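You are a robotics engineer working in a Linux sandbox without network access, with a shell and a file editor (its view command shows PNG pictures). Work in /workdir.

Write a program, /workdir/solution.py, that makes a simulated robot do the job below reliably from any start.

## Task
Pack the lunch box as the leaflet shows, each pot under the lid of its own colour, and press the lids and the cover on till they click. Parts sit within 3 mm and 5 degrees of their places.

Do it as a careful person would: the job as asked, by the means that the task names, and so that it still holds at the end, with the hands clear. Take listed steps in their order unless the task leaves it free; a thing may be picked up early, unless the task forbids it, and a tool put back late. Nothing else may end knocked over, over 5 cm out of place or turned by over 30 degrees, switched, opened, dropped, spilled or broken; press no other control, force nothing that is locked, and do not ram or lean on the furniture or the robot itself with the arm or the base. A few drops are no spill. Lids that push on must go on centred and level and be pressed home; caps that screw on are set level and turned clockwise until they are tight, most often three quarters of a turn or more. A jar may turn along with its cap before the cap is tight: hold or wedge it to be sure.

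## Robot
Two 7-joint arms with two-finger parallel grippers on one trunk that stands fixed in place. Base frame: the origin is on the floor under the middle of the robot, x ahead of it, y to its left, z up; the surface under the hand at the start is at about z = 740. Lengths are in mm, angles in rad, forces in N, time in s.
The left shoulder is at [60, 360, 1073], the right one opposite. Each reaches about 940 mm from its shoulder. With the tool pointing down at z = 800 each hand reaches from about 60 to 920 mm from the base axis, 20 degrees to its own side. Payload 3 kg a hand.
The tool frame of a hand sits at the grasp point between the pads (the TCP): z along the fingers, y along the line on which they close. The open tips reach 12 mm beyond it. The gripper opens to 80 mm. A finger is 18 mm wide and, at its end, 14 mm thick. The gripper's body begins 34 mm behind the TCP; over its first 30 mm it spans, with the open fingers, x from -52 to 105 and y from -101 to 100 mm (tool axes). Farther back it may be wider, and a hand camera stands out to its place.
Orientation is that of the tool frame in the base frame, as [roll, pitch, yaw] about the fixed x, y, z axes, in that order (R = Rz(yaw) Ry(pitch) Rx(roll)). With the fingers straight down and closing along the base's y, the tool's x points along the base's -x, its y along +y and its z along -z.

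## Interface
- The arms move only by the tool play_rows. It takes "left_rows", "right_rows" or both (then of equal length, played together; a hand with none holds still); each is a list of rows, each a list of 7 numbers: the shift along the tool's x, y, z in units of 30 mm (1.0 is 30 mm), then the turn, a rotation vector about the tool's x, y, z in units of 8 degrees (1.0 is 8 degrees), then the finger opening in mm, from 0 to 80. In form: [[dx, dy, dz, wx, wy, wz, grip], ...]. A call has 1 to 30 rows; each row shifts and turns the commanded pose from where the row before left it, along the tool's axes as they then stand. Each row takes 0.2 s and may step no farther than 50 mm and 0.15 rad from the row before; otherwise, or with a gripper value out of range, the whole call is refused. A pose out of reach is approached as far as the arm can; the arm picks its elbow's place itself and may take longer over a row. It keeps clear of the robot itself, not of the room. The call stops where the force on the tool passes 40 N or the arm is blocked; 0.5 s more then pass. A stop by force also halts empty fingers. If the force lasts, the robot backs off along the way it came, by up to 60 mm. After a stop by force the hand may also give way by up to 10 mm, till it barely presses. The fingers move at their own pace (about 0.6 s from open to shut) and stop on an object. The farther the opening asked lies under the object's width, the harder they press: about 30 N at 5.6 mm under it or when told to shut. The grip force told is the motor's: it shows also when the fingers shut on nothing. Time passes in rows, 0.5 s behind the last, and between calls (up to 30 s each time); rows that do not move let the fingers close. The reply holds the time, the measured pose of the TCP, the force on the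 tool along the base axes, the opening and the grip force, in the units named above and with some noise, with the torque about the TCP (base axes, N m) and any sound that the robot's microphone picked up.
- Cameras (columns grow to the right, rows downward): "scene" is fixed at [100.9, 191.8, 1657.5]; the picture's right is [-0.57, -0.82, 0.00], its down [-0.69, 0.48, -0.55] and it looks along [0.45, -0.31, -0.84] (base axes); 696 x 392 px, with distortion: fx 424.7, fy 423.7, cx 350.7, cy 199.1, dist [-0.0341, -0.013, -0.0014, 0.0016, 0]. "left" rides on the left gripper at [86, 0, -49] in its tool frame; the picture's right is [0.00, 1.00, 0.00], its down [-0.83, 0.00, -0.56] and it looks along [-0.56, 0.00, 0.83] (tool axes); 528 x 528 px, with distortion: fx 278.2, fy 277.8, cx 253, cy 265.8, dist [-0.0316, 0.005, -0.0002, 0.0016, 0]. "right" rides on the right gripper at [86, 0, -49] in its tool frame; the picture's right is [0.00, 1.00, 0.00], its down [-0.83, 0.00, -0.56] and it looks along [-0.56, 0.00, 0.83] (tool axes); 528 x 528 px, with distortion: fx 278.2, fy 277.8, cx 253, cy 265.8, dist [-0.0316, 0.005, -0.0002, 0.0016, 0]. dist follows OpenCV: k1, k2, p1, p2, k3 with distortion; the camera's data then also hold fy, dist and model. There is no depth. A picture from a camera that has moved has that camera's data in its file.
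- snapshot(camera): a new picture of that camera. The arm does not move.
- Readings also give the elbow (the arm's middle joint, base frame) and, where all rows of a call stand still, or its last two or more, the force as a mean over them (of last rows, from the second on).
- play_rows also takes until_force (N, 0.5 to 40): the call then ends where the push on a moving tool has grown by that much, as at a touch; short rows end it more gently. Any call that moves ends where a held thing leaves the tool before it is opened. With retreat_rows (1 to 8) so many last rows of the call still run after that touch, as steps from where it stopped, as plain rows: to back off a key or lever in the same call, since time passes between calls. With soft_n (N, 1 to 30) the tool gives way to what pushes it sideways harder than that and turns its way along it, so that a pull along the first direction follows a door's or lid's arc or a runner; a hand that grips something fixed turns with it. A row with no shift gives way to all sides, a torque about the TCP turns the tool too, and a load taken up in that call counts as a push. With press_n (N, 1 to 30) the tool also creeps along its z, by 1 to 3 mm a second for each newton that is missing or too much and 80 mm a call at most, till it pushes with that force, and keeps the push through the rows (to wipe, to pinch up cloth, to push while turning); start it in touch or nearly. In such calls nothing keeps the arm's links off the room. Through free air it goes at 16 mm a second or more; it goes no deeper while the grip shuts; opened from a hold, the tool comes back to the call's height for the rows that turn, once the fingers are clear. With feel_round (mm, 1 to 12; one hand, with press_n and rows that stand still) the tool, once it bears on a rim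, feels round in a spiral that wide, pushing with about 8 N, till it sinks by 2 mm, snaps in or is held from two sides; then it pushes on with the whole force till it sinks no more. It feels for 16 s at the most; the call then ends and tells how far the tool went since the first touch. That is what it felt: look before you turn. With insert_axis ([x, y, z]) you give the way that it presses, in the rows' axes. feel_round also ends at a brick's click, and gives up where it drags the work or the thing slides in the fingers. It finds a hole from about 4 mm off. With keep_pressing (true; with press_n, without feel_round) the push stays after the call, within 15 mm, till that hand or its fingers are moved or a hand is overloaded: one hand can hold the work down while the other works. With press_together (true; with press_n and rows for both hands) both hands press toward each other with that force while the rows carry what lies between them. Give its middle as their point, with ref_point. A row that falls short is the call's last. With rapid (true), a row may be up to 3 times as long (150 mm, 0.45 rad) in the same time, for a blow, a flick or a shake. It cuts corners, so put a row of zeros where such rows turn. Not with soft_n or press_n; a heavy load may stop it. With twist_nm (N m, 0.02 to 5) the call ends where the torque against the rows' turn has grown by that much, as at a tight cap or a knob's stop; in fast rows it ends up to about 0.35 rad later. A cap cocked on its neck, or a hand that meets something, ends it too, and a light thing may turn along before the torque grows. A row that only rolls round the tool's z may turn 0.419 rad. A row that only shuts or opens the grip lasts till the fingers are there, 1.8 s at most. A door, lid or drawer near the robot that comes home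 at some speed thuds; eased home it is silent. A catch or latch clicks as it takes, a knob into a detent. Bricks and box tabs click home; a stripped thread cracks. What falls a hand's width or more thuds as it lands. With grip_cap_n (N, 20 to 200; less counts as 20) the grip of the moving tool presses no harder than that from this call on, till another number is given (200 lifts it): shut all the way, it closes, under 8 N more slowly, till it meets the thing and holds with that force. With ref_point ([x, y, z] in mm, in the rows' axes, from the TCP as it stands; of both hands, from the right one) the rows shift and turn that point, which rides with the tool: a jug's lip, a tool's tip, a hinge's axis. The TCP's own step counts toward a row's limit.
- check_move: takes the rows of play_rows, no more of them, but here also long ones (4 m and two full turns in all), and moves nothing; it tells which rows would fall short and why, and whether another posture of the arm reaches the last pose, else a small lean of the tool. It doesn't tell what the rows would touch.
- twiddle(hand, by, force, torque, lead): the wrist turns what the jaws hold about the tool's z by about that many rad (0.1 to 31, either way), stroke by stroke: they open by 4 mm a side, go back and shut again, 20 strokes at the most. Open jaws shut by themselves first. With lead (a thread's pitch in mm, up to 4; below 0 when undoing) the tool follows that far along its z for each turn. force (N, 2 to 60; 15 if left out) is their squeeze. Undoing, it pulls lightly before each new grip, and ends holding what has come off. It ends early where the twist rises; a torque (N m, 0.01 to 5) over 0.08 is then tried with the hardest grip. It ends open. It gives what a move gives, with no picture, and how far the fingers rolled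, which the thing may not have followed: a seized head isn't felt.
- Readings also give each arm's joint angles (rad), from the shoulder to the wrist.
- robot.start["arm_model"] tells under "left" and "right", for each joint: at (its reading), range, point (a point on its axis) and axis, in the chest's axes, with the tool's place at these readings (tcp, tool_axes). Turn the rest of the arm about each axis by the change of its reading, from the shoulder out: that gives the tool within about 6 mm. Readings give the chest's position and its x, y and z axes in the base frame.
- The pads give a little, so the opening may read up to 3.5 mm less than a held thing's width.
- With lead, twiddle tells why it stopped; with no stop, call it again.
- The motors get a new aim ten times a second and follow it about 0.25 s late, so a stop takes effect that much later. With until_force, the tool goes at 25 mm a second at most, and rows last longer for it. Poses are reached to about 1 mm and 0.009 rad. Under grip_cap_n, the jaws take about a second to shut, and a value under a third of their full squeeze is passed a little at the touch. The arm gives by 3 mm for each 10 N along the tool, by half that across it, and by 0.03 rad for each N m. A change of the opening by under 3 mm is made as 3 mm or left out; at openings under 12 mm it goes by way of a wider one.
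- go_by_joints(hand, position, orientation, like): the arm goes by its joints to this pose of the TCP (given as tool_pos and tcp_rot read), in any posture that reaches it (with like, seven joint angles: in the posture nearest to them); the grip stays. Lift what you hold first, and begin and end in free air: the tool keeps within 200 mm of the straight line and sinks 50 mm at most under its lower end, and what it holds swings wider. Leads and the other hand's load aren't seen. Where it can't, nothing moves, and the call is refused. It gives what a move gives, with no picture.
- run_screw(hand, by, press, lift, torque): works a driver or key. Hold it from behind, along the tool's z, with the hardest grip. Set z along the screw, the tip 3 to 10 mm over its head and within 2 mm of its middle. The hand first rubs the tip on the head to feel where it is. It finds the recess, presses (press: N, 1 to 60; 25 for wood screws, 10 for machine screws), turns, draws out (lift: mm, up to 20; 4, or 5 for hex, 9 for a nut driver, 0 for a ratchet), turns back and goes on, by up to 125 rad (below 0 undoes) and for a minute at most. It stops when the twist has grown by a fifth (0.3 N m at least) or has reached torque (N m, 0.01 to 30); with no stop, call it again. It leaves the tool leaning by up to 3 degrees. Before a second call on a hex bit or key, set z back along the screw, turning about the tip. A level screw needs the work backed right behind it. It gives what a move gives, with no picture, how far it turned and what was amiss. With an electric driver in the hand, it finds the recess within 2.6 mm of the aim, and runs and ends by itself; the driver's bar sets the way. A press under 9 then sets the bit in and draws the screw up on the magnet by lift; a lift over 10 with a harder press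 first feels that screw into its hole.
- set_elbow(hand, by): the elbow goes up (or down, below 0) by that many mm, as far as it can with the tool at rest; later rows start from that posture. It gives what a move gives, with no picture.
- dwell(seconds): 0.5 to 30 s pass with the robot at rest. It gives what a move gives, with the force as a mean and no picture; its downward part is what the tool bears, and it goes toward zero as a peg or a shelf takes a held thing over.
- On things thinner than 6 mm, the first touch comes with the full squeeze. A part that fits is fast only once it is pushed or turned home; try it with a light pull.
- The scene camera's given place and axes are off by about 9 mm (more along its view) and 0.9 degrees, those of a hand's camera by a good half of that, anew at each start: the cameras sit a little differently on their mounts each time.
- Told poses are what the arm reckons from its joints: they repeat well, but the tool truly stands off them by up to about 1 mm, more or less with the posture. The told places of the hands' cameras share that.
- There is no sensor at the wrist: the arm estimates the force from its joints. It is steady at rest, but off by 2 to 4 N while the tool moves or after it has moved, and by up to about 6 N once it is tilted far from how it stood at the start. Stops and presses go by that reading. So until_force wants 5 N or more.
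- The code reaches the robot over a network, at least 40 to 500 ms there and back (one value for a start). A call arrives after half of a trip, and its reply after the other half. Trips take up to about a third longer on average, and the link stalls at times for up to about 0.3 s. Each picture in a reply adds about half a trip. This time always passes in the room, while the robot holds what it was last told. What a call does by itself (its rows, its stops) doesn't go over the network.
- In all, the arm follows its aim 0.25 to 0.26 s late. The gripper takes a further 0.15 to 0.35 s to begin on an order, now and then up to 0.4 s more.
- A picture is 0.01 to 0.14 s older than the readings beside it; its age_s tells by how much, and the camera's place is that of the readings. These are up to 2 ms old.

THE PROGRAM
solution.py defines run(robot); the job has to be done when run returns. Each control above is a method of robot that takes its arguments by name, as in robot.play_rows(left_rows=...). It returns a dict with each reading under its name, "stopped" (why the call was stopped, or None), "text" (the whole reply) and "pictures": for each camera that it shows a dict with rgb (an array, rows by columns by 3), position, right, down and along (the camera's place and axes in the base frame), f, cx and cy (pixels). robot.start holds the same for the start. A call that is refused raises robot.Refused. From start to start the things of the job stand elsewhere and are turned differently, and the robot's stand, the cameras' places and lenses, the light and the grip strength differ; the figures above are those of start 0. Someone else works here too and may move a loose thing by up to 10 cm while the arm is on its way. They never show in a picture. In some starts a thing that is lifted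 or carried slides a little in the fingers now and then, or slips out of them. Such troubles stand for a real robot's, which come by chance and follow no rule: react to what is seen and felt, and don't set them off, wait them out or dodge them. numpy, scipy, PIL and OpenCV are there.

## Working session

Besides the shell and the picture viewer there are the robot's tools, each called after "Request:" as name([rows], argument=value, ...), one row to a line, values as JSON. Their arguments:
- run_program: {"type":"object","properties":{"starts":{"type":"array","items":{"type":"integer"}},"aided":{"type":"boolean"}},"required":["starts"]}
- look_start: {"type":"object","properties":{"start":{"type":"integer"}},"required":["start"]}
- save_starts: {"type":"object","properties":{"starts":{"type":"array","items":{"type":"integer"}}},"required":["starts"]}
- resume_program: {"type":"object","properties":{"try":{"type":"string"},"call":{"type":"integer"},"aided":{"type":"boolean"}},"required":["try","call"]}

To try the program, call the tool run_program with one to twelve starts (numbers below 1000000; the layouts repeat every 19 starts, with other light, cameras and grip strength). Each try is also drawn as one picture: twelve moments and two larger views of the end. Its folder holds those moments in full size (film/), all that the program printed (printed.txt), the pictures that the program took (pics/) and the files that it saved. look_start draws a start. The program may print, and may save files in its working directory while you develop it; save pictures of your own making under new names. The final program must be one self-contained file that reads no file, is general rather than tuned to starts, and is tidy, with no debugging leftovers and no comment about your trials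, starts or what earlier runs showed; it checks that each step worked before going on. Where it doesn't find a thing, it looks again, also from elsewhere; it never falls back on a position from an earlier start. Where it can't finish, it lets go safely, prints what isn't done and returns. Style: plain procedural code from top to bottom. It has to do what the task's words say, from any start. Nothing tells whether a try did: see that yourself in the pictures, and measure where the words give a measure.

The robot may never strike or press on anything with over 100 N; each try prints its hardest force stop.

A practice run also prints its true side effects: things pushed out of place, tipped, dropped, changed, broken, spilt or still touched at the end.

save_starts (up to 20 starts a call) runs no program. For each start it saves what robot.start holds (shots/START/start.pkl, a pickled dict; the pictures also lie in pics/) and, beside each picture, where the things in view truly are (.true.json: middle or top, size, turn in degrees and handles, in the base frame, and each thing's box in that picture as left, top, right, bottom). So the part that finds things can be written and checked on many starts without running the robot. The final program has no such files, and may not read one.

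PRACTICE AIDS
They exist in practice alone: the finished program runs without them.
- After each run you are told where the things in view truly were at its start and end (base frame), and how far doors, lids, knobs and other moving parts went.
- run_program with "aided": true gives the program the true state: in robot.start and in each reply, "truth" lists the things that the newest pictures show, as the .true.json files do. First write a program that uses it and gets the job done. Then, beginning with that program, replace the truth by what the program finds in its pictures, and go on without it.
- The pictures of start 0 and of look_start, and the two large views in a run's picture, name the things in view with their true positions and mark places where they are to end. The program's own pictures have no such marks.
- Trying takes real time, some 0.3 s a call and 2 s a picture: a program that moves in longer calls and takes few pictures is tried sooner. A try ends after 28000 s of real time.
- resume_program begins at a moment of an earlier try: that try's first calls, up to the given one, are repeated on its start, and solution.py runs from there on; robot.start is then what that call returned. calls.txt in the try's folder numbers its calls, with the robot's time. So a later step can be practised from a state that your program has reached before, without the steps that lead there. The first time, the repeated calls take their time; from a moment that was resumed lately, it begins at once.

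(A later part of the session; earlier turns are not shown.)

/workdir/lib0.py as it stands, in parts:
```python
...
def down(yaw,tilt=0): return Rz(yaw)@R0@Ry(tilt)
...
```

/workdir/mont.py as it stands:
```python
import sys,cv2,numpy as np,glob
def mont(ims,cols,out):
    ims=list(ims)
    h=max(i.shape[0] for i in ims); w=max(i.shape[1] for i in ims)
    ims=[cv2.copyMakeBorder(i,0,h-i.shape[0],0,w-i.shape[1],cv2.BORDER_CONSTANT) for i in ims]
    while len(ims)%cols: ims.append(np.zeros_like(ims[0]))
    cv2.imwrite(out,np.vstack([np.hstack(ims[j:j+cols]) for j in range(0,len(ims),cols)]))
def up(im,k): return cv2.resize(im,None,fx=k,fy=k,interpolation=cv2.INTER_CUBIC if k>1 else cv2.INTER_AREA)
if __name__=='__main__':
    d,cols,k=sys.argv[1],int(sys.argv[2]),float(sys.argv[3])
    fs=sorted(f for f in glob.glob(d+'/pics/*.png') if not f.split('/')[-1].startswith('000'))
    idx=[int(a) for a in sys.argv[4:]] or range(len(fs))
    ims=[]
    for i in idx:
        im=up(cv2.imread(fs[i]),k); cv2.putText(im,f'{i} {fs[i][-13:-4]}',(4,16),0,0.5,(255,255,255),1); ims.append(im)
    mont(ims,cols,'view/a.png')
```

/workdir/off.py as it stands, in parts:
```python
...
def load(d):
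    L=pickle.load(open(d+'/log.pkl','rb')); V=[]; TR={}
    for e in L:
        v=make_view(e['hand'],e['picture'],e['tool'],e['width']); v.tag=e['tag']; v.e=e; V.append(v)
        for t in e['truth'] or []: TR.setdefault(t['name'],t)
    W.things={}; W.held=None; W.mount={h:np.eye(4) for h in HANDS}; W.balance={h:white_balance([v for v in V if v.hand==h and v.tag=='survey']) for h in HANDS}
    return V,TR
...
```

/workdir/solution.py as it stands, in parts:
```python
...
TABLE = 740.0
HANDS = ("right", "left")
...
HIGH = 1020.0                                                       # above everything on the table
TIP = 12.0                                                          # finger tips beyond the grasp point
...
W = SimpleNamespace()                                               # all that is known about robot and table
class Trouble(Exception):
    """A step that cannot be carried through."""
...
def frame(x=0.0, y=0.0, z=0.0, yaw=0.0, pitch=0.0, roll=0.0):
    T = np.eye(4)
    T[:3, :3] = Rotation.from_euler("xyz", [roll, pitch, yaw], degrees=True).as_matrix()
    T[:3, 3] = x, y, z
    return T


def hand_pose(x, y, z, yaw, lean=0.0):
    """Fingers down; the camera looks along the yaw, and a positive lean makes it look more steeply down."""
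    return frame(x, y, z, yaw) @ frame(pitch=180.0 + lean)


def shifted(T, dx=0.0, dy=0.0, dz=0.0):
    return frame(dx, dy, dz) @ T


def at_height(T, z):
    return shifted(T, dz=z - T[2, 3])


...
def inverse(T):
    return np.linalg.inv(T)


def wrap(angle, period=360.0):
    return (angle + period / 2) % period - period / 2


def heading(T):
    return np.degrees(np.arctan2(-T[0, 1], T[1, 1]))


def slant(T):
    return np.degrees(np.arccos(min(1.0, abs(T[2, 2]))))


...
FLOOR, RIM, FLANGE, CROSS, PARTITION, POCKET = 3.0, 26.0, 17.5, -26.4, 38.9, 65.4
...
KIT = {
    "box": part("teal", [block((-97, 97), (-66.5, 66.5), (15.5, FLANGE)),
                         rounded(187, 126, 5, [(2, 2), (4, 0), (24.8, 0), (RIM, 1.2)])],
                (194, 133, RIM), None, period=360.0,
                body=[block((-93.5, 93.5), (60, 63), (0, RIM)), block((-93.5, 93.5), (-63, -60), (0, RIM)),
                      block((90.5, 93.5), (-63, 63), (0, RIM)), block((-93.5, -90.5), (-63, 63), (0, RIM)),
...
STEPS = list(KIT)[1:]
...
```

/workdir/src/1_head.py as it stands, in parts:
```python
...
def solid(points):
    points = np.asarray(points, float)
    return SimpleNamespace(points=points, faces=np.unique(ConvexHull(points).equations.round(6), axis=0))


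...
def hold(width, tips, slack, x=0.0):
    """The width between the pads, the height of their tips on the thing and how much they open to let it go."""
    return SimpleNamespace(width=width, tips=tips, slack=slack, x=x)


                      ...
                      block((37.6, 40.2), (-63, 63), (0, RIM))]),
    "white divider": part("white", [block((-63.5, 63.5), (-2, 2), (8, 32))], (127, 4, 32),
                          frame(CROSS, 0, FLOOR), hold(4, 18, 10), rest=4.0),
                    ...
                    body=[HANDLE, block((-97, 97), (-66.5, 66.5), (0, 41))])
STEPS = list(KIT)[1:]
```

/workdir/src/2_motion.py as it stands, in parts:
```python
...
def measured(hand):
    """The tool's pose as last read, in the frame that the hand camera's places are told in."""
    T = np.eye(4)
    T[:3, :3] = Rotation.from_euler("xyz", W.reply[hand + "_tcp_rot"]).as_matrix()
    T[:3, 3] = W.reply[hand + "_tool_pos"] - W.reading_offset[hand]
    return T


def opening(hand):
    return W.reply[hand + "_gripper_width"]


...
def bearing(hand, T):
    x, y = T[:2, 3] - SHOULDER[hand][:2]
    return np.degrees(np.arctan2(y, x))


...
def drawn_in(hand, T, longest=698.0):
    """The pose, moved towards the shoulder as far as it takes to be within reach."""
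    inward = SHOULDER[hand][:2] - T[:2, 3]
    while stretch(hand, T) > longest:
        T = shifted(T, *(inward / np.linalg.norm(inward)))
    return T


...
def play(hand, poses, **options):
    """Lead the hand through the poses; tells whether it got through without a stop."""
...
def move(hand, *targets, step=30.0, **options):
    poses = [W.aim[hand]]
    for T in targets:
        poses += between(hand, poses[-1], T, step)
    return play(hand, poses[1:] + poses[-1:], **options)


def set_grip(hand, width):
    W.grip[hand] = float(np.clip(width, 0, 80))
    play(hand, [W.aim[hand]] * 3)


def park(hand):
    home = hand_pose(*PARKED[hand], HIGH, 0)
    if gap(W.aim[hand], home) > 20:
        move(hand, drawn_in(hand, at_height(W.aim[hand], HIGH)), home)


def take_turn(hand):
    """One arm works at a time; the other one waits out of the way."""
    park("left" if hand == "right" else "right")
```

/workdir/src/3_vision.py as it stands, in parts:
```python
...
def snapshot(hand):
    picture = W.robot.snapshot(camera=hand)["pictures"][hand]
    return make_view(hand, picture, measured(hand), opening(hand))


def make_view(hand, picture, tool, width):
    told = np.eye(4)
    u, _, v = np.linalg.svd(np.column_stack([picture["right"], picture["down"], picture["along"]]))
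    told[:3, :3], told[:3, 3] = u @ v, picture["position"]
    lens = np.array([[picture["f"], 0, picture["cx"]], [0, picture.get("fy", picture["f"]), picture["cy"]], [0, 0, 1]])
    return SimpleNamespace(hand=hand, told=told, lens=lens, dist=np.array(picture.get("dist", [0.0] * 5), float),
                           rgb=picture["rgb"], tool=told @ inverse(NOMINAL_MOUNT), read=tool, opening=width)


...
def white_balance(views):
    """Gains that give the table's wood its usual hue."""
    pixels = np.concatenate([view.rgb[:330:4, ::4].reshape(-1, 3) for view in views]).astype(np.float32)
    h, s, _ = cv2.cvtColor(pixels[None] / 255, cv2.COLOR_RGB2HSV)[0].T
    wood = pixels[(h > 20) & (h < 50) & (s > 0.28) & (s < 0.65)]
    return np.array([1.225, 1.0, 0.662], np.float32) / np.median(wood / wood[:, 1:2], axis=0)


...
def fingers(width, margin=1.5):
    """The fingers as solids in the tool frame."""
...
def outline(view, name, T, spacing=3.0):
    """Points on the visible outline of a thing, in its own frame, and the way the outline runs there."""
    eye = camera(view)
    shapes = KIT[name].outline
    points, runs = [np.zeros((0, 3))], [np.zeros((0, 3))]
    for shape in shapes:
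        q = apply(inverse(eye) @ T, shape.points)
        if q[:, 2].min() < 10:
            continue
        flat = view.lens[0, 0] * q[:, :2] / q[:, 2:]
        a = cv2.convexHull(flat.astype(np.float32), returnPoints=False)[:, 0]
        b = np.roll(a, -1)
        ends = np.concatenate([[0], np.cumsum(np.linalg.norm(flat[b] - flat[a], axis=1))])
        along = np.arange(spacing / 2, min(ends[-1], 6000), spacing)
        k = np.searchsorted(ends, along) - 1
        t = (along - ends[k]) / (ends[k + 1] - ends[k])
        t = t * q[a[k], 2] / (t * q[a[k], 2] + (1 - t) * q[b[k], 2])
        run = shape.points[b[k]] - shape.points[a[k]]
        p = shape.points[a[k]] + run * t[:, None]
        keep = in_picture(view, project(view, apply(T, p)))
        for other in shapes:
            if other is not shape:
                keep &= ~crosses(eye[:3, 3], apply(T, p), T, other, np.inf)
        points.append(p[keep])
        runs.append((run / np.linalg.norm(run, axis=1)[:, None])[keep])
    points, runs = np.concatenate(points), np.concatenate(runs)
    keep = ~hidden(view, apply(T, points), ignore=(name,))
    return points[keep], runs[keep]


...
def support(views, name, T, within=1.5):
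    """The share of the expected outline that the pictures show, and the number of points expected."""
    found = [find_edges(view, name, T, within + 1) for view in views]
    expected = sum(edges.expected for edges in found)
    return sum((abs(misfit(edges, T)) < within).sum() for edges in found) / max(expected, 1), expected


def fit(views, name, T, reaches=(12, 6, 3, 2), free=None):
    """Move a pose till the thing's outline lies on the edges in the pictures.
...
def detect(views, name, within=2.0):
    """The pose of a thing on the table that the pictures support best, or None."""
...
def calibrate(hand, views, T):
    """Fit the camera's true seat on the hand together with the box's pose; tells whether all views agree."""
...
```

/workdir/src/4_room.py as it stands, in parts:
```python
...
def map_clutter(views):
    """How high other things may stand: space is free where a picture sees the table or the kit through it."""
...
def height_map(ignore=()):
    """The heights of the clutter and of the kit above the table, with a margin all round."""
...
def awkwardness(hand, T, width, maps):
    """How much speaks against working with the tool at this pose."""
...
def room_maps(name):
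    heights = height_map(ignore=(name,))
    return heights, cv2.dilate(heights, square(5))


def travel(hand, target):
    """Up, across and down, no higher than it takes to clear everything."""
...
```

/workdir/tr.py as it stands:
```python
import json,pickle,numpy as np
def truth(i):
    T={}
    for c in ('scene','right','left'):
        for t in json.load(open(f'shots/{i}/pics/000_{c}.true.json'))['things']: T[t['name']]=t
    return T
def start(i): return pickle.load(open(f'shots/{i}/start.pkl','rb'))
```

View /workdir/view/a.png

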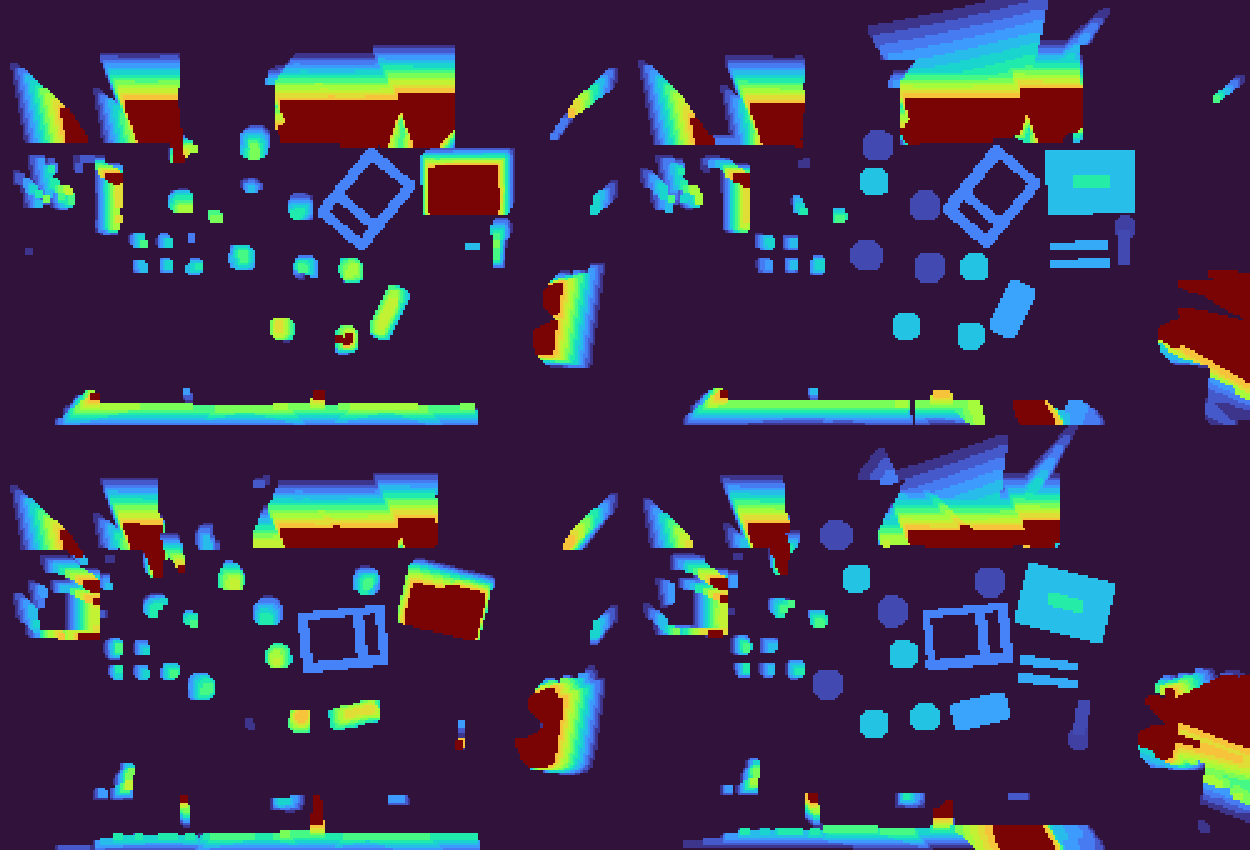

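```bash
cd /workdir; python3 - <<'E'
s=open('src/3_vision.py').read()
s=s.replace('''    picture = W.robot.snapshot(camera=hand)["pictures"][hand]
    return make_view(hand, picture, measured(hand), opening(hand))


def make_view(hand, picture, tool, width):''','''    view = make_view(hand, W.robot.snapshot(camera=hand)["pictures"][hand], opening(hand))
    W.reading_offset[hand] += 0.5 * (measured(hand)[:3, 3] - view.tool[:3, 3])
    return view


def make_view(hand, picture, width):''').replace("read=tool, ","")
open('src/3_vision.py','w').write(s)
s=open('off.py').read()
s=s.replace("e['tool'],e['width']);","e['width']); v.read=e['tool'];")
open('off.py','w').write(s)

s=open('src/2_motion.py').read()
s=s.replace('''def set_grip(''','''def lower(hand, z, force=7.0, step=3.0):
    """Sink straight down to a height, or till something bears the hand; tells whether it got there."""
    drop = measured(hand)[2, 3] - z
    count = max(1, int(np.ceil(drop / step)))
    return play(hand, [shifted(W.aim[hand], dz=-drop * (k + 1) / count) for k in range(count)], until_force=force)


def rise(hand, by, step=8.0):
    return move(hand, shifted(W.aim[hand], dz=by), step=step)


def settle(hand, goal, within=0.25, tries=6):
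    """The joints stop a little short of their aims: trim the aim till the tool is over the goal.

    The tool sinks a little with each trim, so that the joints keep to the way that they will go afterwards.
    """
    for _ in range(tries):
        now = measured(hand)
        shift = goal[:2, 3] - now[:2, 3]
        turn = Rotation.from_matrix(goal[:3, :3] @ now[:3, :3].T)
        if np.linalg.norm(shift) < within and turn.magnitude() < within / 80:
            return
        aim = shifted(W.aim[hand], *(0.8 * shift), -0.5)
        aim[:3, :3] = Rotation.from_rotvec(0.8 * turn.as_rotvec()).as_matrix() @ aim[:3, :3]
        play(hand, [aim, aim])


def set_grip(''')
open('src/2_motion.py','w').write(s)
E
cat > src/5_looking.py <<'E'
# ---------------------------------------------------------------- looking round

SURVEY = {"left": ((540, 200, 25), (760, 200, 15), (760, -30, 15)),
          "right": ((760, -170, 15), (760, -450, 15), (540, -450, 25), (540, -130, 25))}


def survey(shift=(0, 0)):
    """Pictures of the whole table from above."""
    views = []
    for hand, spots in SURVEY.items():
        take_turn(hand)
        move(hand, drawn_in(hand, at_height(W.aim[hand], HIGH)))
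        for x, y, lean in spots:
            move(hand, drawn_in(hand, hand_pose(x + shift[0], y + shift[1], HIGH, 0, lean)))
            views.append(snapshot(hand))
    return views


def circle_box(hand):
    """Pictures of the box from all sides."""
    take_turn(hand)
    box, views = W.things["box"], []
    for turn, lean in ((-90, 0), (-90, 28), (0, 0), (90, 0), (90, 28), (180, 0)):
        yaw = bearing(hand, box) + (turn if hand == "right" else -turn)
        pose = frame(*box[:2, 3], TABLE + 120, yaw) @ hand_pose(1.6 * lean, 0, -lean / 3, 0, lean)
        travel(hand, drawn_in(hand, pose))
        views.append(snapshot(hand))
    return views


def get_bearings():
    """Find the box, calibrate both hand cameras on it, then find the parts and map what else is there."""
    for shift in ((0, 0), (-50, 60), (30, -70), (-80, -40)):
        W.things = {}
        views = survey(shift)
        W.balance = {hand: white_balance([view for view in views if view.hand == hand]) for hand in HANDS}
        box = detect([view for view in views if view.hand == "right"], "box", within=4)
        if box is None:
            continue
        W.things["box"], W.clutter = box, map_clutter(views)
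        close = {hand: circle_box(hand) for hand in HANDS}
        if all(calibrate(hand, [view for view in views if view.hand == hand] + close[hand], box) for hand in HANDS):
            break
    else:
        raise Trouble("the box was not found")
    for name in STEPS:
        T = detect(views, name)
        if T is not None:
            W.things[name] = T
    W.clutter = map_clutter(views + close["right"] + close["left"])


def move_box(T):
    """Note a new pose of the box; what is packed goes with it."""
    change = T @ inverse(W.things["box"])
    for name in ["box"] + W.packed:
        W.things[name] = change @ W.things[name]


def spot(view, name):
    """Correct a thing's pose from one picture; tells whether it is there."""
    T = fit([view], name, W.things[name])
    share, expected = support([view], name, T)
    if share < 0.5 or expected < 30:
        return False
    if name == "box":
        move_box(T)
    else:
        W.things[name] = T
    return True


def search(hand, name):
    """Find a thing that is not where it was: first from above its old place, then all over the table."""
    old, T = W.things.get(name), None
    if old is not None:
        views = []
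        for turn in (0, 60):
            travel(hand, drawn_in(hand, hand_pose(*old[:2, 3], TABLE + 220, bearing(hand, old) + turn, 15)))
            views.append(snapshot(hand))
        T = detect(views, name)
    for shift in ((0, 0), (-60, 70)):
        if T is None:
            T = detect(survey(shift), name)
    if T is None:
        raise Trouble(f"the {name} was not found")
    if name == "box":
        move_box(T)
    else:
        W.things[name] = T
E
cat > src/6_handling.py <<'E'
# ---------------------------------------------------------------- choosing how to take hold

def grasp_pose(name, side=0.0, lean=0.0):
    """The tool's pose in the frame of the thing it holds; leaning fingers hold with their lower corners."""
    grip = KIT[name].hold
    return hand_pose(grip.x, 0, grip.tips + lean / 20, side, lean) @ frame(x=min(lean, 18) / 3, z=-TIP)


def turns(name, round_turns):
    """The turns that leave a thing the same."""
    period = KIT[name].period
    return np.arange(0, 360, period) if period else round_turns


def best_pose(hand, poses, grasp, width, maps):
    """Of some poses of a thing, the one that the hand works at most easily, with its cost."""
    return min(((awkwardness(hand, T @ grasp, width, maps), T) for T in poses), key=lambda pair: pair[0])


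def seats(name):
    """Round things are held across their cell's diagonal, where the fingers have room."""
    return [W.things["box"] @ KIT[name].seat @ frame(yaw=turn) for turn in turns(name, (45, 135, 225, 315))]


def best_way(name, source, goals, leans=(0,), goal_width=0):
    """The hand and grasp that take a thing most easily from where it is to one of the goals."""
    maps, ways = room_maps(name), []
    sources = [source @ frame(yaw=turn) for turn in turns(name, range(0, 360, 15))]
    for hand in HANDS:
        for side in (0, 180) if KIT[name].period == 360 else (0,):
            for lean in leans:
                grasp = grasp_pose(name, side, lean)
                taking, start = best_pose(hand, sources, grasp, KIT[name].hold.width + 12, maps)
                putting, goal = best_pose(hand, goals, grasp, goal_width, maps)
                ways.append(SimpleNamespace(cost=taking + putting + (hand == "left"), hand=hand, grasp=grasp,
                                            start=start, goal=goal))
    return min(ways, key=lambda way: way.cost)


def free_places(name):
    """Poses on bare table between the arms, nearest to the middle first."""
    room = CELL * cv2.distanceTransform((height_map(ignore=(name,)) == 0).astype(np.uint8), cv2.DIST_L2, 5)
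    spots = GRID[::4, ::4][(room > np.hypot(*KIT[name].size[:2]) / 2 + 20)[::4, ::4]]
    spots = spots[spots[:, 0] > 400]
    nearest = np.argsort(np.linalg.norm(spots - (520, -80), axis=1))[:6]
    return [frame(x, y, TABLE, yaw) for x, y in spots[nearest] for yaw in range(0, 360, 30)]


# ---------------------------------------------------------------- taking and putting

def over(T, name):
    """From a grasp, the pose with the finger tips well above the thing."""
    return shifted(T, dz=KIT[name].size[2] - KIT[name].hold.tips + 28)


def take(name, way):
    """Grasp a thing and lift it; tells whether it is in the hand."""
    hand, grip = way.hand, KIT[name].hold
    take_turn(hand)
    W.things[name], W.grip[hand] = way.start, grip.width + 14
    travel(hand, over(way.start @ way.grasp, name))
    if not spot(snapshot(hand), name):
        search(hand, name)
        return False
    goal = W.things[name] @ way.grasp
    move(hand, shifted(over(goal, name), dz=-20), until_force=7)
    settle(hand, goal, 0.25 if KIT[name].rest else 0.6)
    if lower(hand, goal[2, 3]):
        set_grip(hand, 0)
        view = snapshot(hand)
        if abs(opening(hand) + 1 - grip.width) < 3 and spot(view, name):
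            W.held = SimpleNamespace(name=name, hand=hand, pose=inverse(view.tool) @ W.things.pop(name))
            rise(hand, 24, step=4)
            return True
        set_grip(hand, grip.width + 14)
    rise(hand, 50)
    return False


def let_go(hand):
    name = W.held.name
    W.things[name], W.held = measured(hand) @ W.held.pose, None
    set_grip(hand, KIT[name].hold.width + KIT[name].hold.slack)
    rise(hand, KIT[name].size[2] - KIT[name].hold.tips + 6, step=4)


def check_hold(view):
    """Correct the pose of the held thing from a picture."""
    name = W.held.name
    T = fit([view], name, view.tool @ W.held.pose, (6, 3, 2))
    W.held.pose = inverse(view.tool) @ T


def put_down(way):
    hand = way.hand
    goal = way.goal @ inverse(W.held.pose)
    travel(hand, shifted(goal, dz=12))
    lower(hand, goal[2, 3] - 1, step=1.5)
    let_go(hand)


def entry_height(name):
    """The height in the box at which a thing that comes down may first touch something."""
    if name == "white divider":
        return RIM
    return 35.0 if name.endswith(("divider", "pot")) else 47.0


def insert(name, way):
    """Set the held thing into its seat; tells whether it went all the way down."""
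    hand = way.hand
    seat = inverse(W.things["box"]) @ way.goal
    travel(hand, at_height(way.goal, TABLE + entry_height(name) + 40) @ inverse(W.held.pose))
    view = snapshot(hand)
    check_hold(view)
    if name != "cover" and not spot(view, "box"):
        search(hand, "box")
        return False
    if name.endswith("lid"):
        pot = name.replace("lid", "pot")
        if spot(view, pot):
            seat[:2, 3] = (inverse(W.things["box"]) @ W.things[pot])[:2, 3]
    goal = W.things["box"] @ seat @ inverse(W.held.pose)
    above = entry_height(name) - seat[2, 3]
    move(hand, shifted(goal, dz=above + 6), until_force=7)
    settle(hand, goal, 0.15)
    lower(hand, goal[2, 3] + (2 if name == "ice pack" else -1), step=1.0)
    print(name, "short by", round(measured(hand)[2, 3] - goal[2, 3], 1))
    return measured(hand)[2, 3] - goal[2, 3] < 7


def press(hand, name, force, x=0.0):
    """Press on a packed thing with the shut fingers."""
    top = W.things[name] @ frame(x=x, z=KIT[name].size[2])
    goal = hand_pose(*top[:3, 3], heading(W.aim[hand])) @ frame(z=-TIP)
    move(hand, shifted(goal, dz=8))
    set_grip(hand, 0)
    lower(hand, goal[2, 3] - 20, force, step=1.0)
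    print(name, "pressed to", round(measured(hand)[2, 3] - TIP - TABLE, 1))
    rise(hand, 15)


def pack(name):
    for _ in range(4):
        if name not in W.things:
            search("right", name)
        way = best_way(name, W.things[name], seats(name))
        if way.cost > 25 and not KIT[name].rest:
            ferry = best_way(name, W.things[name], free_places(name), (0, 12, 24, 36), KIT[name].hold.width + 8)
            if ferry.cost + 15 < way.cost:
                if take(name, ferry):
                    put_down(ferry)
                continue
        if not np.isfinite(way.cost):
            raise Trouble(f"the {name} is out of reach")
        if not take(name, way):
            continue
        if not insert(name, way):
            raise Trouble(f"the {name} did not go in")
        let_go(way.hand)
        W.packed.append(name)
        if name.endswith(("lid", "cover")):
            press(way.hand, name, 30)
        rise(way.hand, 30)
        view = snapshot(way.hand)
        print(name, spot(view, "box"), spot(view, name))
        return
    raise Trouble(f"the {name} could not be packed")


def run(robot):
    W.robot, W.reply, W.held, W.packed = robot, robot.start, None, []
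    W.reading_offset = {hand: np.zeros(3) for hand in HANDS}
    W.aim = {hand: measured(hand) for hand in HANDS}
    W.grip = {hand: 80.0 for hand in HANDS}
    W.mount = {hand: np.eye(4) for hand in HANDS}
    try:
        get_bearings()
        for name in STEPS:
            pack(name)
    except Trouble as trouble:
        print("Not done:", trouble)
    for hand in HANDS:
        park(hand)
E
cat > dev_tail.py <<'E'


# ================================================================ development logging
import pickle, sys, time, copy, traceback
np.set_printoptions(precision=2, suppress=True, linewidth=200)
LOG = []; TRUTH = {}
TN = {'box': 'lunch box', 'cover': 'lunch box cover', 'spoon': 'picnic spoon'}
def state():
    return copy.deepcopy({k: v for k, v in vars(W).items() if k not in ('robot', 'reply', 'clutter')})
def tpose(name):
    t = TRUTH.get(TN.get(name, name))
    if t is None: return None
    return frame(*t['centre'][:2], t['centre'][2], t['yaw'] + (90 if name in ('ice pack', 'spoon') else 0))
def xyt(T): return np.r_[T[:3, 3], heading(T)]
def callers():
    return '>'.join(reversed([f.name for f in traceback.extract_stack()[-8:-2][::-1] if f.name not in ('play', 'run', '_run', 'snapshot', '<module>', '<genexpr>', 'wrapped', '<dictcomp>')][:3]))
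class Spy:
    def __init__(s, robot): s.r = robot; s.n = 0; s.start = robot.start
    def play_rows(s, **k):
        r = s.r.play_rows(**k); s.n += 1; h = 'left' if 'left_rows' in k else 'right'
        extra = [l for l in r['text'].split('\n') if not l.startswith(('left_', 'right_', 't:', 'chest'))]
        print(f"  [{s.n}] {callers()} {h[0]} n={len(k[h+'_rows'])} pos {np.array(r[h+'_tool_pos'])} F {np.array(r[h+'_force'])} w {r[h+'_gripper_width']} {r[h+'_gripper_force']}", *extra)
        return r
    def snapshot(s, **k):
        r = s.r.snapshot(**k); s.n += 1; h = k['camera']
        for t in r.get('truth') or []: TRUTH[t['name']] = t
        LOG.append(dict(hand=h, n=s.n, tag=callers(), picture=r['pictures'][h], tool=measured(h), width=opening(h), truth=r.get('truth'), state=state()))
        print(f"  [{s.n}] PIC {len(LOG)-1} {callers()}")
        return r
_spot, _take, _check, _run, _bear = spot, take, check_hold, run, get_bearings
def spot(view, name):
    old = W.things[name]; ok = _spot(view, name); T = W.things[name]; t = tpose(name)
    print('SPOT', name, ok, '%.2f/%d' % support([view], name, T), 'change', xyt(inverse(old) @ T), 'err', None if t is None else np.r_[(T - t)[:2, 3], wrap(heading(T) - heading(t), KIT[name].period or 1e-9)])
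    return ok
def check_hold(view):
    old = W.held.pose; r = _check(view)
    if W.held: print('HOLD', W.held.name, xyt(inverse(old) @ W.held.pose), '%.2f/%d' % support([view], W.held.name, view.tool @ W.held.pose))
    return r
def take(name, way):
    print('TAKE', name, way.hand, 'cost %.1f slant %.0f' % (way.cost, slant(way.grasp)), xyt(way.start), xyt(way.goal))
    pickle.dump((state(), W.clutter), open(f'state_{W.robot.n}.pkl', 'wb'))
    return _take(name, way)
def run(robot):
    try: _run(Spy(robot))
    finally:
        pickle.dump(LOG, open('log.pkl', 'wb'))
        if all(tpose(n) is not None for n in KIT):
            for n in STEPS: print('END', n, xyt(inverse(tpose('box') @ KIT[n].seat) @ tpose(n)))
E
cat > mk.sh <<'E'
#!/bin/sh
cd /workdir
for f in src/[0-9]_*.py; do cat $f; printf '\n\n'; done | python3 -c "
import sys,re
s=re.sub(r'\n{4,}','\n\n\n',sys.stdin.read()).rstrip()+'\n'; sys.stdout.write(s)" > solution.py
[ "$1" = final ] || cat ${1:-dev_tail.py} >> solution.py
python3 -m py_compile solution.py
E
chmod +x mk.sh; ./mk.sh
cat > t6.py <<'E'
from off import *
from tr import truth
for i in range(19):
    T=truth(i); W.things={}; W.held=None; W.clutter=np.zeros(GRID.shape[:2],np.float32)
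    for n in KIT:
        t=T.get(TN.get(n,n))
        if t is None: continue
        W.things[n]=frame(*t['centre'][:2],TABLE+KIT[n].rest,t['yaw']+(90 if n in('ice pack','spoon') else 0))
    out=[]
    for n in STEPS:
        if n not in W.things: out.append('?'); continue
        t0=time.time(); w=best_way(n,W.things[n],seats(n)); s='%s%.0f'%(w.hand[0],w.cost)
        if w.cost>25:
            f=best_way(n,W.things[n],free_places(n),(0,12,24,36),KIT[n].hold.width+8); s+='[%s%.0f/%.0f]'%(f.hand[0],f.cost,slant(f.grasp))
        out.append(s); W.things[n]=W.things['box']@KIT[n].seat
    print(i,' '.join(out),'%.1f'%(time.time()-t0))
E
python3 t6.py
```

```text
0 r11 r1 r0 r4 r0 r0 r0 r0 r0 rinf[l28/24] r1 r2 r1 0.0
1 r11 r0 r0 r2 r2 r2 r0 rinf[l1/0] r1 rinf[l41/36] r10 r1 r1 0.0
2 r11 r1 r1 r0 r0 r1 rinf[l17/12] rinf[l3/0] l1 r6 r1 r2 r1 0.0
3 r11 r0 r0 r0 r0 l1 l4 l2 r0 rinf[l42/36] r0 r1 r1 0.0
4 r11 r1 r0 l4 r0 r0 l1 l2 l1 r2 r111[r110/0] rinf[r1/0] r1 0.0
5 r10 r11 l1 r1 rinf[r15/12] r0 l1 rinf[l19/12] r1 rinf[l28/24] r11 r1 r0 0.0
6 r10 r1 l1 r0 r0 r0 l1 r4 l2 l4 r1 r1 r1 0.0
7 r11 r1 r1 r0 r4 r0 rinf[l2/0] rinf[l17/12] rinf[l28/24] r0 r0 r1 r1 0.0
8 r11 r0 r1 r0 r0 l1 r2 r3 r0 l4 r0 r3 r1 0.0
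9 r11 r1 r0 r0 r2 rinf[l29/24] l3 l2 r0 r0 r1 r1 r1 0.0
10 r11 r1 r0 r0 r0 r2 r0 rinf[l1/0] r2 rinf[l29/24] r1 r1 r1 0.0
11 r10 r1 r0 r0 r0 r0 l3 l3 r5 r0 r111[r23/12] r1 r1 0.0
12 r11 r1 r0 r0 r0 r0 rinf[l41/36] r4 l2 l3 r111[r110/0] r1 r1 0.0
13 r11 r1 rinf[l17/12] r0 r0 r0 l4 rinf[r16/12] r0 r0 r0 r0 r1 0.0
14 r11 r1 l1 r1 r0 l3 l4 rinf[r38/24] rinf[l30/24] r2 r111[r110/0] r1 r3 0.0
15 r11 r1 r0 r0 l6 r0 r0 r14 r2 r0 r111[r111/0] r2 r1 0.0
16 r11 r1 r0 r0 r0 r0 r3 r4 r0 rinf[l17/12] r11 r1 r1 0.0
17 r11 r1 r0 r0 r0 r0 r0 r5 r0 r2 r11 r2 r1 0.0
18 r11 r1 r0 r0 l5 r0 r3 r4 rinf[l43/36] r0 r1 r2 r1 0.0
```

Request:
run_program(starts=[8], aided=true)

```text
start 8: the program ran to its end; ended at 198 s after 98 calls; force stops 0; side effects: lb long is still touched; picture: runs/008_start8/film.png
truly, at the start (base frame, mm): lunch box middle [568.0, -135.0, 753.0], turned 165.0 degrees; white divider middle [491.0, -364.0, 760.0], turned -101.0 degrees; orange divider middle [532.0, -372.0, 760.0], turned -101.0 degrees; red pot middle [568.0, 147.0, 761.0], turned -84.0 degrees; yellow pot middle [678.0, 6.0, 761.0], turned -124.0 degrees; green pot middle [478.0, 130.0, 761.0], turned 64.0 degrees; blue pot middle [679.0, 161.0, 761.0], turned -156.0 degrees; ice pack middle [752.0, -177.0, 757.0], turned 17.0 degrees; picnic spoon middle [606.0, -371.0, 746.0], turned -175.0 degrees; red lid middle [563.0, 22.0, 746.0], turned 162.0 degrees; yellow lid middle [767.0, -54.0, 746.0], turned 22.0 degrees; green lid middle [334.0, -19.0, 746.0], turned -177.0 degrees; blue lid middle [806.0, 159.0, 746.0], turned 38.0 degrees; lunch box cover middle [732.0, -358.0, 768.0], turned -90.0 degrees; grinding cone middle [530.0, 285.0, 753.0], turned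 -90.0 degrees; dome nut middle [592.0, 285.0, 751.0], turned -90.0 degrees
truly, at the end (base frame, mm): lunch box middle [568.0, -135.0, 753.0], turned 165.0 degrees; white divider middle [381.0, -601.0, 1006.0], turned 180.0 degrees; orange divider middle [532.0, -372.0, 760.0], turned -101.0 degrees; red pot middle [568.0, 147.0, 761.0], turned -84.0 degrees; yellow pot middle [678.0, 6.0, 761.0], turned -124.0 degrees; green pot middle [478.0, 130.0, 761.0], turned 64.0 degrees; blue pot middle [679.0, 161.0, 761.0], turned -156.0 degrees; ice pack middle [752.0, -177.0, 757.0], turned 17.0 degrees; picnic spoon middle [606.0, -371.0, 746.0], turned -175.0 degrees; red lid middle [563.0, 22.0, 746.0], turned 162.0 degrees; yellow lid middle [767.0, -54.0, 746.0], turned 22.0 degrees; green lid middle [334.0, -19.0, 746.0], turned -177.0 degrees; blue lid middle [806.0, 159.0, 746.0], turned 38.0 degrees; lunch box cover middle [732.0, -358.0, 768.0], turned -90.0 degrees; napkin middle [423.0, -649.0, 759.0], its own corners [[512.0, -609.0, 741.0], [508.0, -707.0, 744.0], [405.0, -742.0, 741.0], [366.0, -538.0, 743.0]], 25% lying open; slotted block middle [511.0, -368.0, 746.0], turned -101.0 degrees
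el>move r n=2 pos [ 593.  -141.3  835.6] F [ 0.   0.  -0.8] w 3.5 43.3 right joints allow a turn about the tool's z of: [2.094, -4.887]
  [89] PIC 21 pack>insert
HOLD white divider [-0.92  0.05 -0.    0.05] 0.96/139
SPOT box True 0.99/275 change [-0.93 -0.34  0.   -0.45] err [ 0.05  1.07 -0.29]
  [90] pack>insert>move r n=3 pos [ 595.  -141.4  801.8] F [ 0.5  1.  -0.5] w 3.5 42.6 right joints allow a turn about the tool's z of: [2.094, -4.887]
  [91] pack>insert>settle r n=2 pos [ 595.7 -142.1  801.7] F [ 0.4  1.3 -0.9] w 3.5 43.2 right joints allow a turn about the tool's z of: [2.094, -4.887]
  [92] pack>insert>settle r n=2 pos [ 596.2 -141.7  800.7] F [ 0.6  1.  -0.8] w 3.5 42.9 right joints allow a turn about the tool's z of: [2.094, -4.887]
  [93] pack>insert>settle r n=2 pos [ 595.5 -140.6  801.1] F [ 0.7  0.8 -1. ] w 3.5 43.4 right joints allow a turn about the tool's z of: [2.094, -4.887]
  [94] pack>insert>settle r n=2 pos [ 595.5 -142.   799.6] F [ 0.4  0.7 -1. ] w 3.5 43.0 right joints allow a turn about the tool's z of: [2.094, -4.887]
  [95] pack>insert>settle r n=2 pos [ 595.6 -142.   799.6] F [ 0.4  0.7 -1. ] w 3.5 43.4 right joints allow a turn about the tool's z of: [2.094, -4.887]
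  [96] pack>insert>settle r n=2 pos [ 596.1 -141.4  798.6] F [ 0.3  0.7 -0.7] w 3.5 42.7 right joints allow a turn about the tool's z of: [2.094, -4.887]
  [97] pack>insert>lower r n=28 pos [ 595.8 -141.4  794. ] F [0.  0.4 0.4] w 3.5 42.9 right joints allow a turn about the tool's z of: [2.094, -4.887] stopped in row 9 (right hand): the force on the tool changed by as much as was asked; the commanded pose now lies on the row's line, as far along as the tool got
white divider short by 21.7
Not done: the white divider did not go in
  [98] park>move r n=26 pos [ 381.8 -600.8 1019.3] F [-0.6  1.3 -1. ] w 3.5 43.5 right joints allow a turn about the tool's z of: [2.793, -3.84]
END white divider [ 1.66 -0.42 66.   -0.  ]
END orange divider [238.24   0.17   4.     4.  ]
END red pot [ 132.39 -303.39    5.    111.  ]
END yellow pot [ -76.36 -195.67    5.     71.  ]
END green pot [ 214.92 -201.68    5.   -101.  ]
END blue pot [ -37.21 -283.64    5.     39.  ]
END red lid [ 104.86 -181.36  -42.     -3.  ]
END yellow lid [-177.85 -160.74  -42.   -143.  ]
END green lid [315.45 -20.48 -42.    18.  ]
END blue lid [-160.4  -314.58  -42.   -127.  ]
END ice pack [  -7.05  254.      1.   -148.  ]
END spoon [218.12 163.19 -38.    20.  ]
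END cover [-216.13  172.96   -2.5   105.  ]
```

```bash
cd /workdir; sed -i "s/extra = \[l for l in r\['text'\].split('\\\\n') if not l.startswith(('left_', 'right_', 't:', 'chest'))\]/extra = [l[:110] for l in r['text'].split('\\\\n') if not l.startswith(('left', 'right', 't:', 'chest'))]/" dev_tail.py; sed 's/[a-z]* joints allow.*\]//' runs/008_start8/printed.txt | sed -n '66,100p' | cut -c1-170; tail -12 runs/008_start8/calls.txt | cut -c1-150; python3 mont.py runs/008_start8 3 1 19 20 21
```

```text
  [66] circle_box>travel>move l n=16 pos [ 568.2 -134.2 1019.9] F [ 0.3 -1.  -1.1] w 79.9 0.1 
  [67] circle_box>travel>move l n=7 pos [ 567.8 -133.8  859.7] F [0.5 0.5 0.3] w 79.9 0.0 
  [68] PIC 18 get_bearings>circle_box
TAKE white divider right cost 11.2 slant 0 [ 490.79 -362.42  744.     79.14] [ 592.58 -140.78  743.    -14.84]
  [69] take_turn>park>move l n=30 pos [ 405.4  460.5 1019.8] F [ 0.6  0.1 -0.2] w 79.9 0.1 
  [70] take_turn>park>move l n=5 pos [ 378.6  560.3 1019.4] F [-0.8  0.1  0. ] w 79.9 0.0 
  [71] take>travel>move r n=2 pos [ 380.1 -600.8 1019.8] F [-0.2  1.2 -1.5] w 18.1 0.0 
  [72] take>travel>move r n=11 pos [ 490.8 -363.  1020.2] F [-0.4  0.1 -1.5] w 18.1 0.1 
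  [73] take>travel>move r n=8 pos [ 491.  -362.7  816.4] F [ 0.3  1.5 -1.3] w 18.1 0.1 
  [74] PIC 19 pack>take>take
SPOT white divider True 0.97/165 change [-0.44  0.03  0.   -0.04] err [-0.33  1.16  0.1 ]
  [75] take>take>move r n=2 pos [ 490.3 -363.3  796.4] F [ 0.6  0.8 -1.3] w 18.1 0.0 
  [76] take>take>settle r n=2 pos [ 492.2 -363.3  795.3] F [ 1.   0.3 -1. ] w 18.1 0.1 
  [77] take>take>settle r n=2 pos [ 490.8 -363.1  795.5] F [ 1.1  0.3 -1. ] w 18.1 0.1 
  [78] take>take>settle r n=2 pos [ 491.2 -362.6  795.4] F [ 1.   0.  -1.1] w 18.1 0.1 
  [79] take>take>settle r n=2 pos [ 491.3 -363.1  794.6] F [ 0.8  0.2 -0.9] w 18.1 0.0 
  [80] take>take>settle r n=2 pos [ 491.2 -363.1  794.1] F [ 0.8  0.2 -0.9] w 18.1 0.0 
  [81] take>take>settle r n=2 pos [ 491.2 -363.1  794.1] F [ 0.7  0.1 -1. ] w 18.1 0.0 
  [82] take>take>lower r n=7 pos [ 491.8 -363.   773.6] F [-0.5  0.2  0.2] w 18.1 0.1 
  [83] take>take>set_grip r n=3 pos [ 491.9 -363.   773.4] F [-0.4  0.3  0.2] w 3.5 42.9 
  [84] PIC 20 pack>take>take
SPOT white divider True 0.99/139 change [-0.51 -0.73  0.    0.17] err [0.29 0.52 0.27]
  [85] take>rise>move r n=7 pos [ 491.3 -363.   796.6] F [-0.3  0.7 -1.1] w 3.5 43.3 
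  [86] insert>travel>move r n=3 pos [ 491.5 -363.1  835.2] F [ 0.4 -0.7 -0.5] w 3.5 43.2 
  [87] insert>travel>move r n=13 pos [ 593.  -141.2  835.7] F [-0.2  0.  -1.1] w 3.5 43.5 
  [88] insert>travel>move r n=2 pos [ 593.  -141.3  835.6] F [ 0.   0.  -0.8] w 3.5 43.3 
  [89] PIC 21 pack>insert
HOLD white divider [-0.92  0.05 -0.    0.05] 0.96/139
SPOT box True 0.99/275 change [-0.93 -0.34  0.   -0.45] err [ 0.05  1.07 -0.29]
  [90] pack>insert>move r n=3 pos [ 595.  -141.4  801.8] F [ 0.5  1.  -0.5] w 3.5 42.6 
  [91] pack>insert>settle r n=2 pos [ 595.7 -142.1  801.7] F [ 0.4  1.3 -0.9] w 3.5 43.2 
  [92] pack>insert>settle r n=2 pos [ 596.2 -141.7  800.7] F [ 0.6  1.  -0.8] w 3.5 42.9 
  [93] pack>insert>settle r n=2 pos [ 595.5 -140.6  801.1] F [ 0.7  0.8 -1. ] w 3.5 43.4 
  [94] pack>insert>settle r n=2 pos [ 595.5 -142.   799.6] F [ 0.4  0.7 -1. ] w 3.5 43.0 
  [95] pack>insert>settle r n=2 pos [ 595.6 -142.   799.6] F [ 0.4  0.7 -1. ] w 3.5 43.4 
87 179.1 s play_rows
88 180.2 s play_rows
89 180.4 s snapshot
90 182.9 s play_rows
91 184.0 s play_rows
92 185.1 s play_rows
93 186.3 s play_rows
94 187.4 s play_rows
95 188.5 s play_rows
96 189.6 s play_rows
97 192.2 s play_rows
98 198.1 s play_rows
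```

View /workdir/view/a.png

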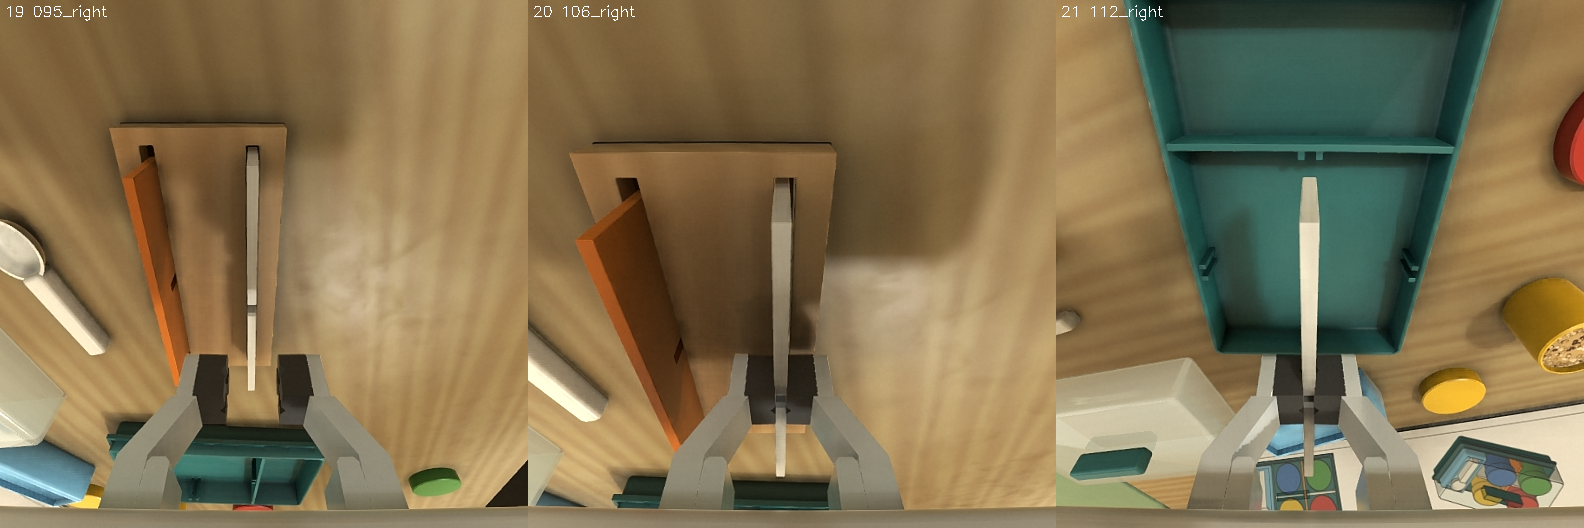

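```bash
cd /workdir; python3 - <<'E'
s=open('src/1_head.py').read()
s=s.replace("(-2, 2), (8, 32))","(-2, 2), (0, 32))")
s=s.replace('''STEPS = list''','''RACK = 12.0                                                         # top of the block in which the dividers wait
STEPS = list''')
open('src/1_head.py','w').write(s)
s=open('src/3_vision.py').read()
s=s.replace('''    shapes = KIT[name].outline
''','''    shapes = KIT[name].outline
    if KIT[name].rest and name not in W.packed and not (W.held and W.held.name == name):
        shapes = [solid(np.maximum(shape.points, (-np.inf, -np.inf, RACK - KIT[name].rest))) for shape in shapes]
''')
open('src/3_vision.py','w').write(s)
s=open('off.py').read()
s=s.replace("W.things={};","W.things={}; W.packed=[];")
open('off.py','w').write(s)
s=open('dev_tail.py').read()
s=s.replace('''        return r
    def snapshot''','''        STATES[s.n] = state()
        return r
    def snapshot''').replace("LOG = []; TRUTH = {}","LOG = []; TRUTH = {}; STATES = {}")
s=s.replace("    pickle.dump((state(), W.clutter), open(f'state_{W.robot.n}.pkl', 'wb'))\n","")
s=s.replace("pickle.dump(LOG, open('log.pkl', 'wb'))","pickle.dump(LOG, open('log.pkl', 'wb')); pickle.dump((STATES, W.clutter), open('states.pkl', 'wb'))")
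s=s[:s.index("        if all(tpose(n)")]
open('dev_tail.py','w').write(s)
E
cat > exp_head.py <<'E'
import glob
def resume(robot, d, n):
    W.robot = Spy(robot); W.robot.n = n
    try:
        S, W.clutter = pickle.load(open(f'/workdir/runs/{d}/states.pkl', 'rb')); vars(W).update(S[n])
    except FileNotFoundError:
        vars(W).update([e for e in pickle.load(open(f'/workdir/runs/{d}/log.pkl', 'rb')) if e['n'] <= n + 1][-1]['state'])
        W.clutter = pickle.load(open(glob.glob(f'/workdir/runs/{d}/state_*.pkl')[0], 'rb'))[1]
    W.reply = robot.start
def run(robot):
    try: experiment(robot)
    finally:
        pickle.dump(LOG, open('log.pkl', 'wb')); pickle.dump((STATES, W.clutter), open('states.pkl', 'wb'))
def err6(goal, T):
    E = inverse(goal) @ T
    return np.r_[E[:3, 3], np.degrees(Rotation.from_matrix(E[:3, :3]).as_rotvec())]
E
cat > exp.sh <<'E'
#!/bin/sh
cd /workdir; cat dev_tail.py exp_head.py $1 > /tmp/tail.py; ./mk.sh /tmp/tail.py
E
chmod +x exp.sh
cat > e1.py <<'E'
def experiment(robot):
    resume(robot,'008_start8',88); h='right'; name='white divider'
    view=snapshot(h); check_hold(view); spot(view,'box')
    goal=W.things['box']@KIT[name].seat@frame(yaw=180)@inverse(W.held.pose)
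    top=shifted(goal,dz=23+4)
    aim=top.copy()
    for k in range(6):
        move(h,aim@frame(4,4,-20,1.5))
        path=[aim@frame(2,2,-15,.7),aim@frame(z=-10),aim@frame(z=-5),aim@frame(z=-2),aim,aim]
        play(h,path); m=measured(h); print('E',k,err6(top,m))
        play(h,[aim]*2);  print('E  rest',err6(top,measured(h)))
        if k==5: view=snapshot(h); check_hold(view); spot(view,'box')
        play(h,[aim@frame(z=1),aim@frame(z=2),aim@frame(z=3)],until_force=7); print('E  +3',err6(top,measured(h)))
        aim=aim@inverse(m)@top
    lower(h,goal[2,3]-1,step=1.0); print('E end',err6(goal,measured(h)))
    view=snapshot(h); check_hold(view); spot(view,'box')
E
./exp.sh e1.py
```

```text
(no output)
```

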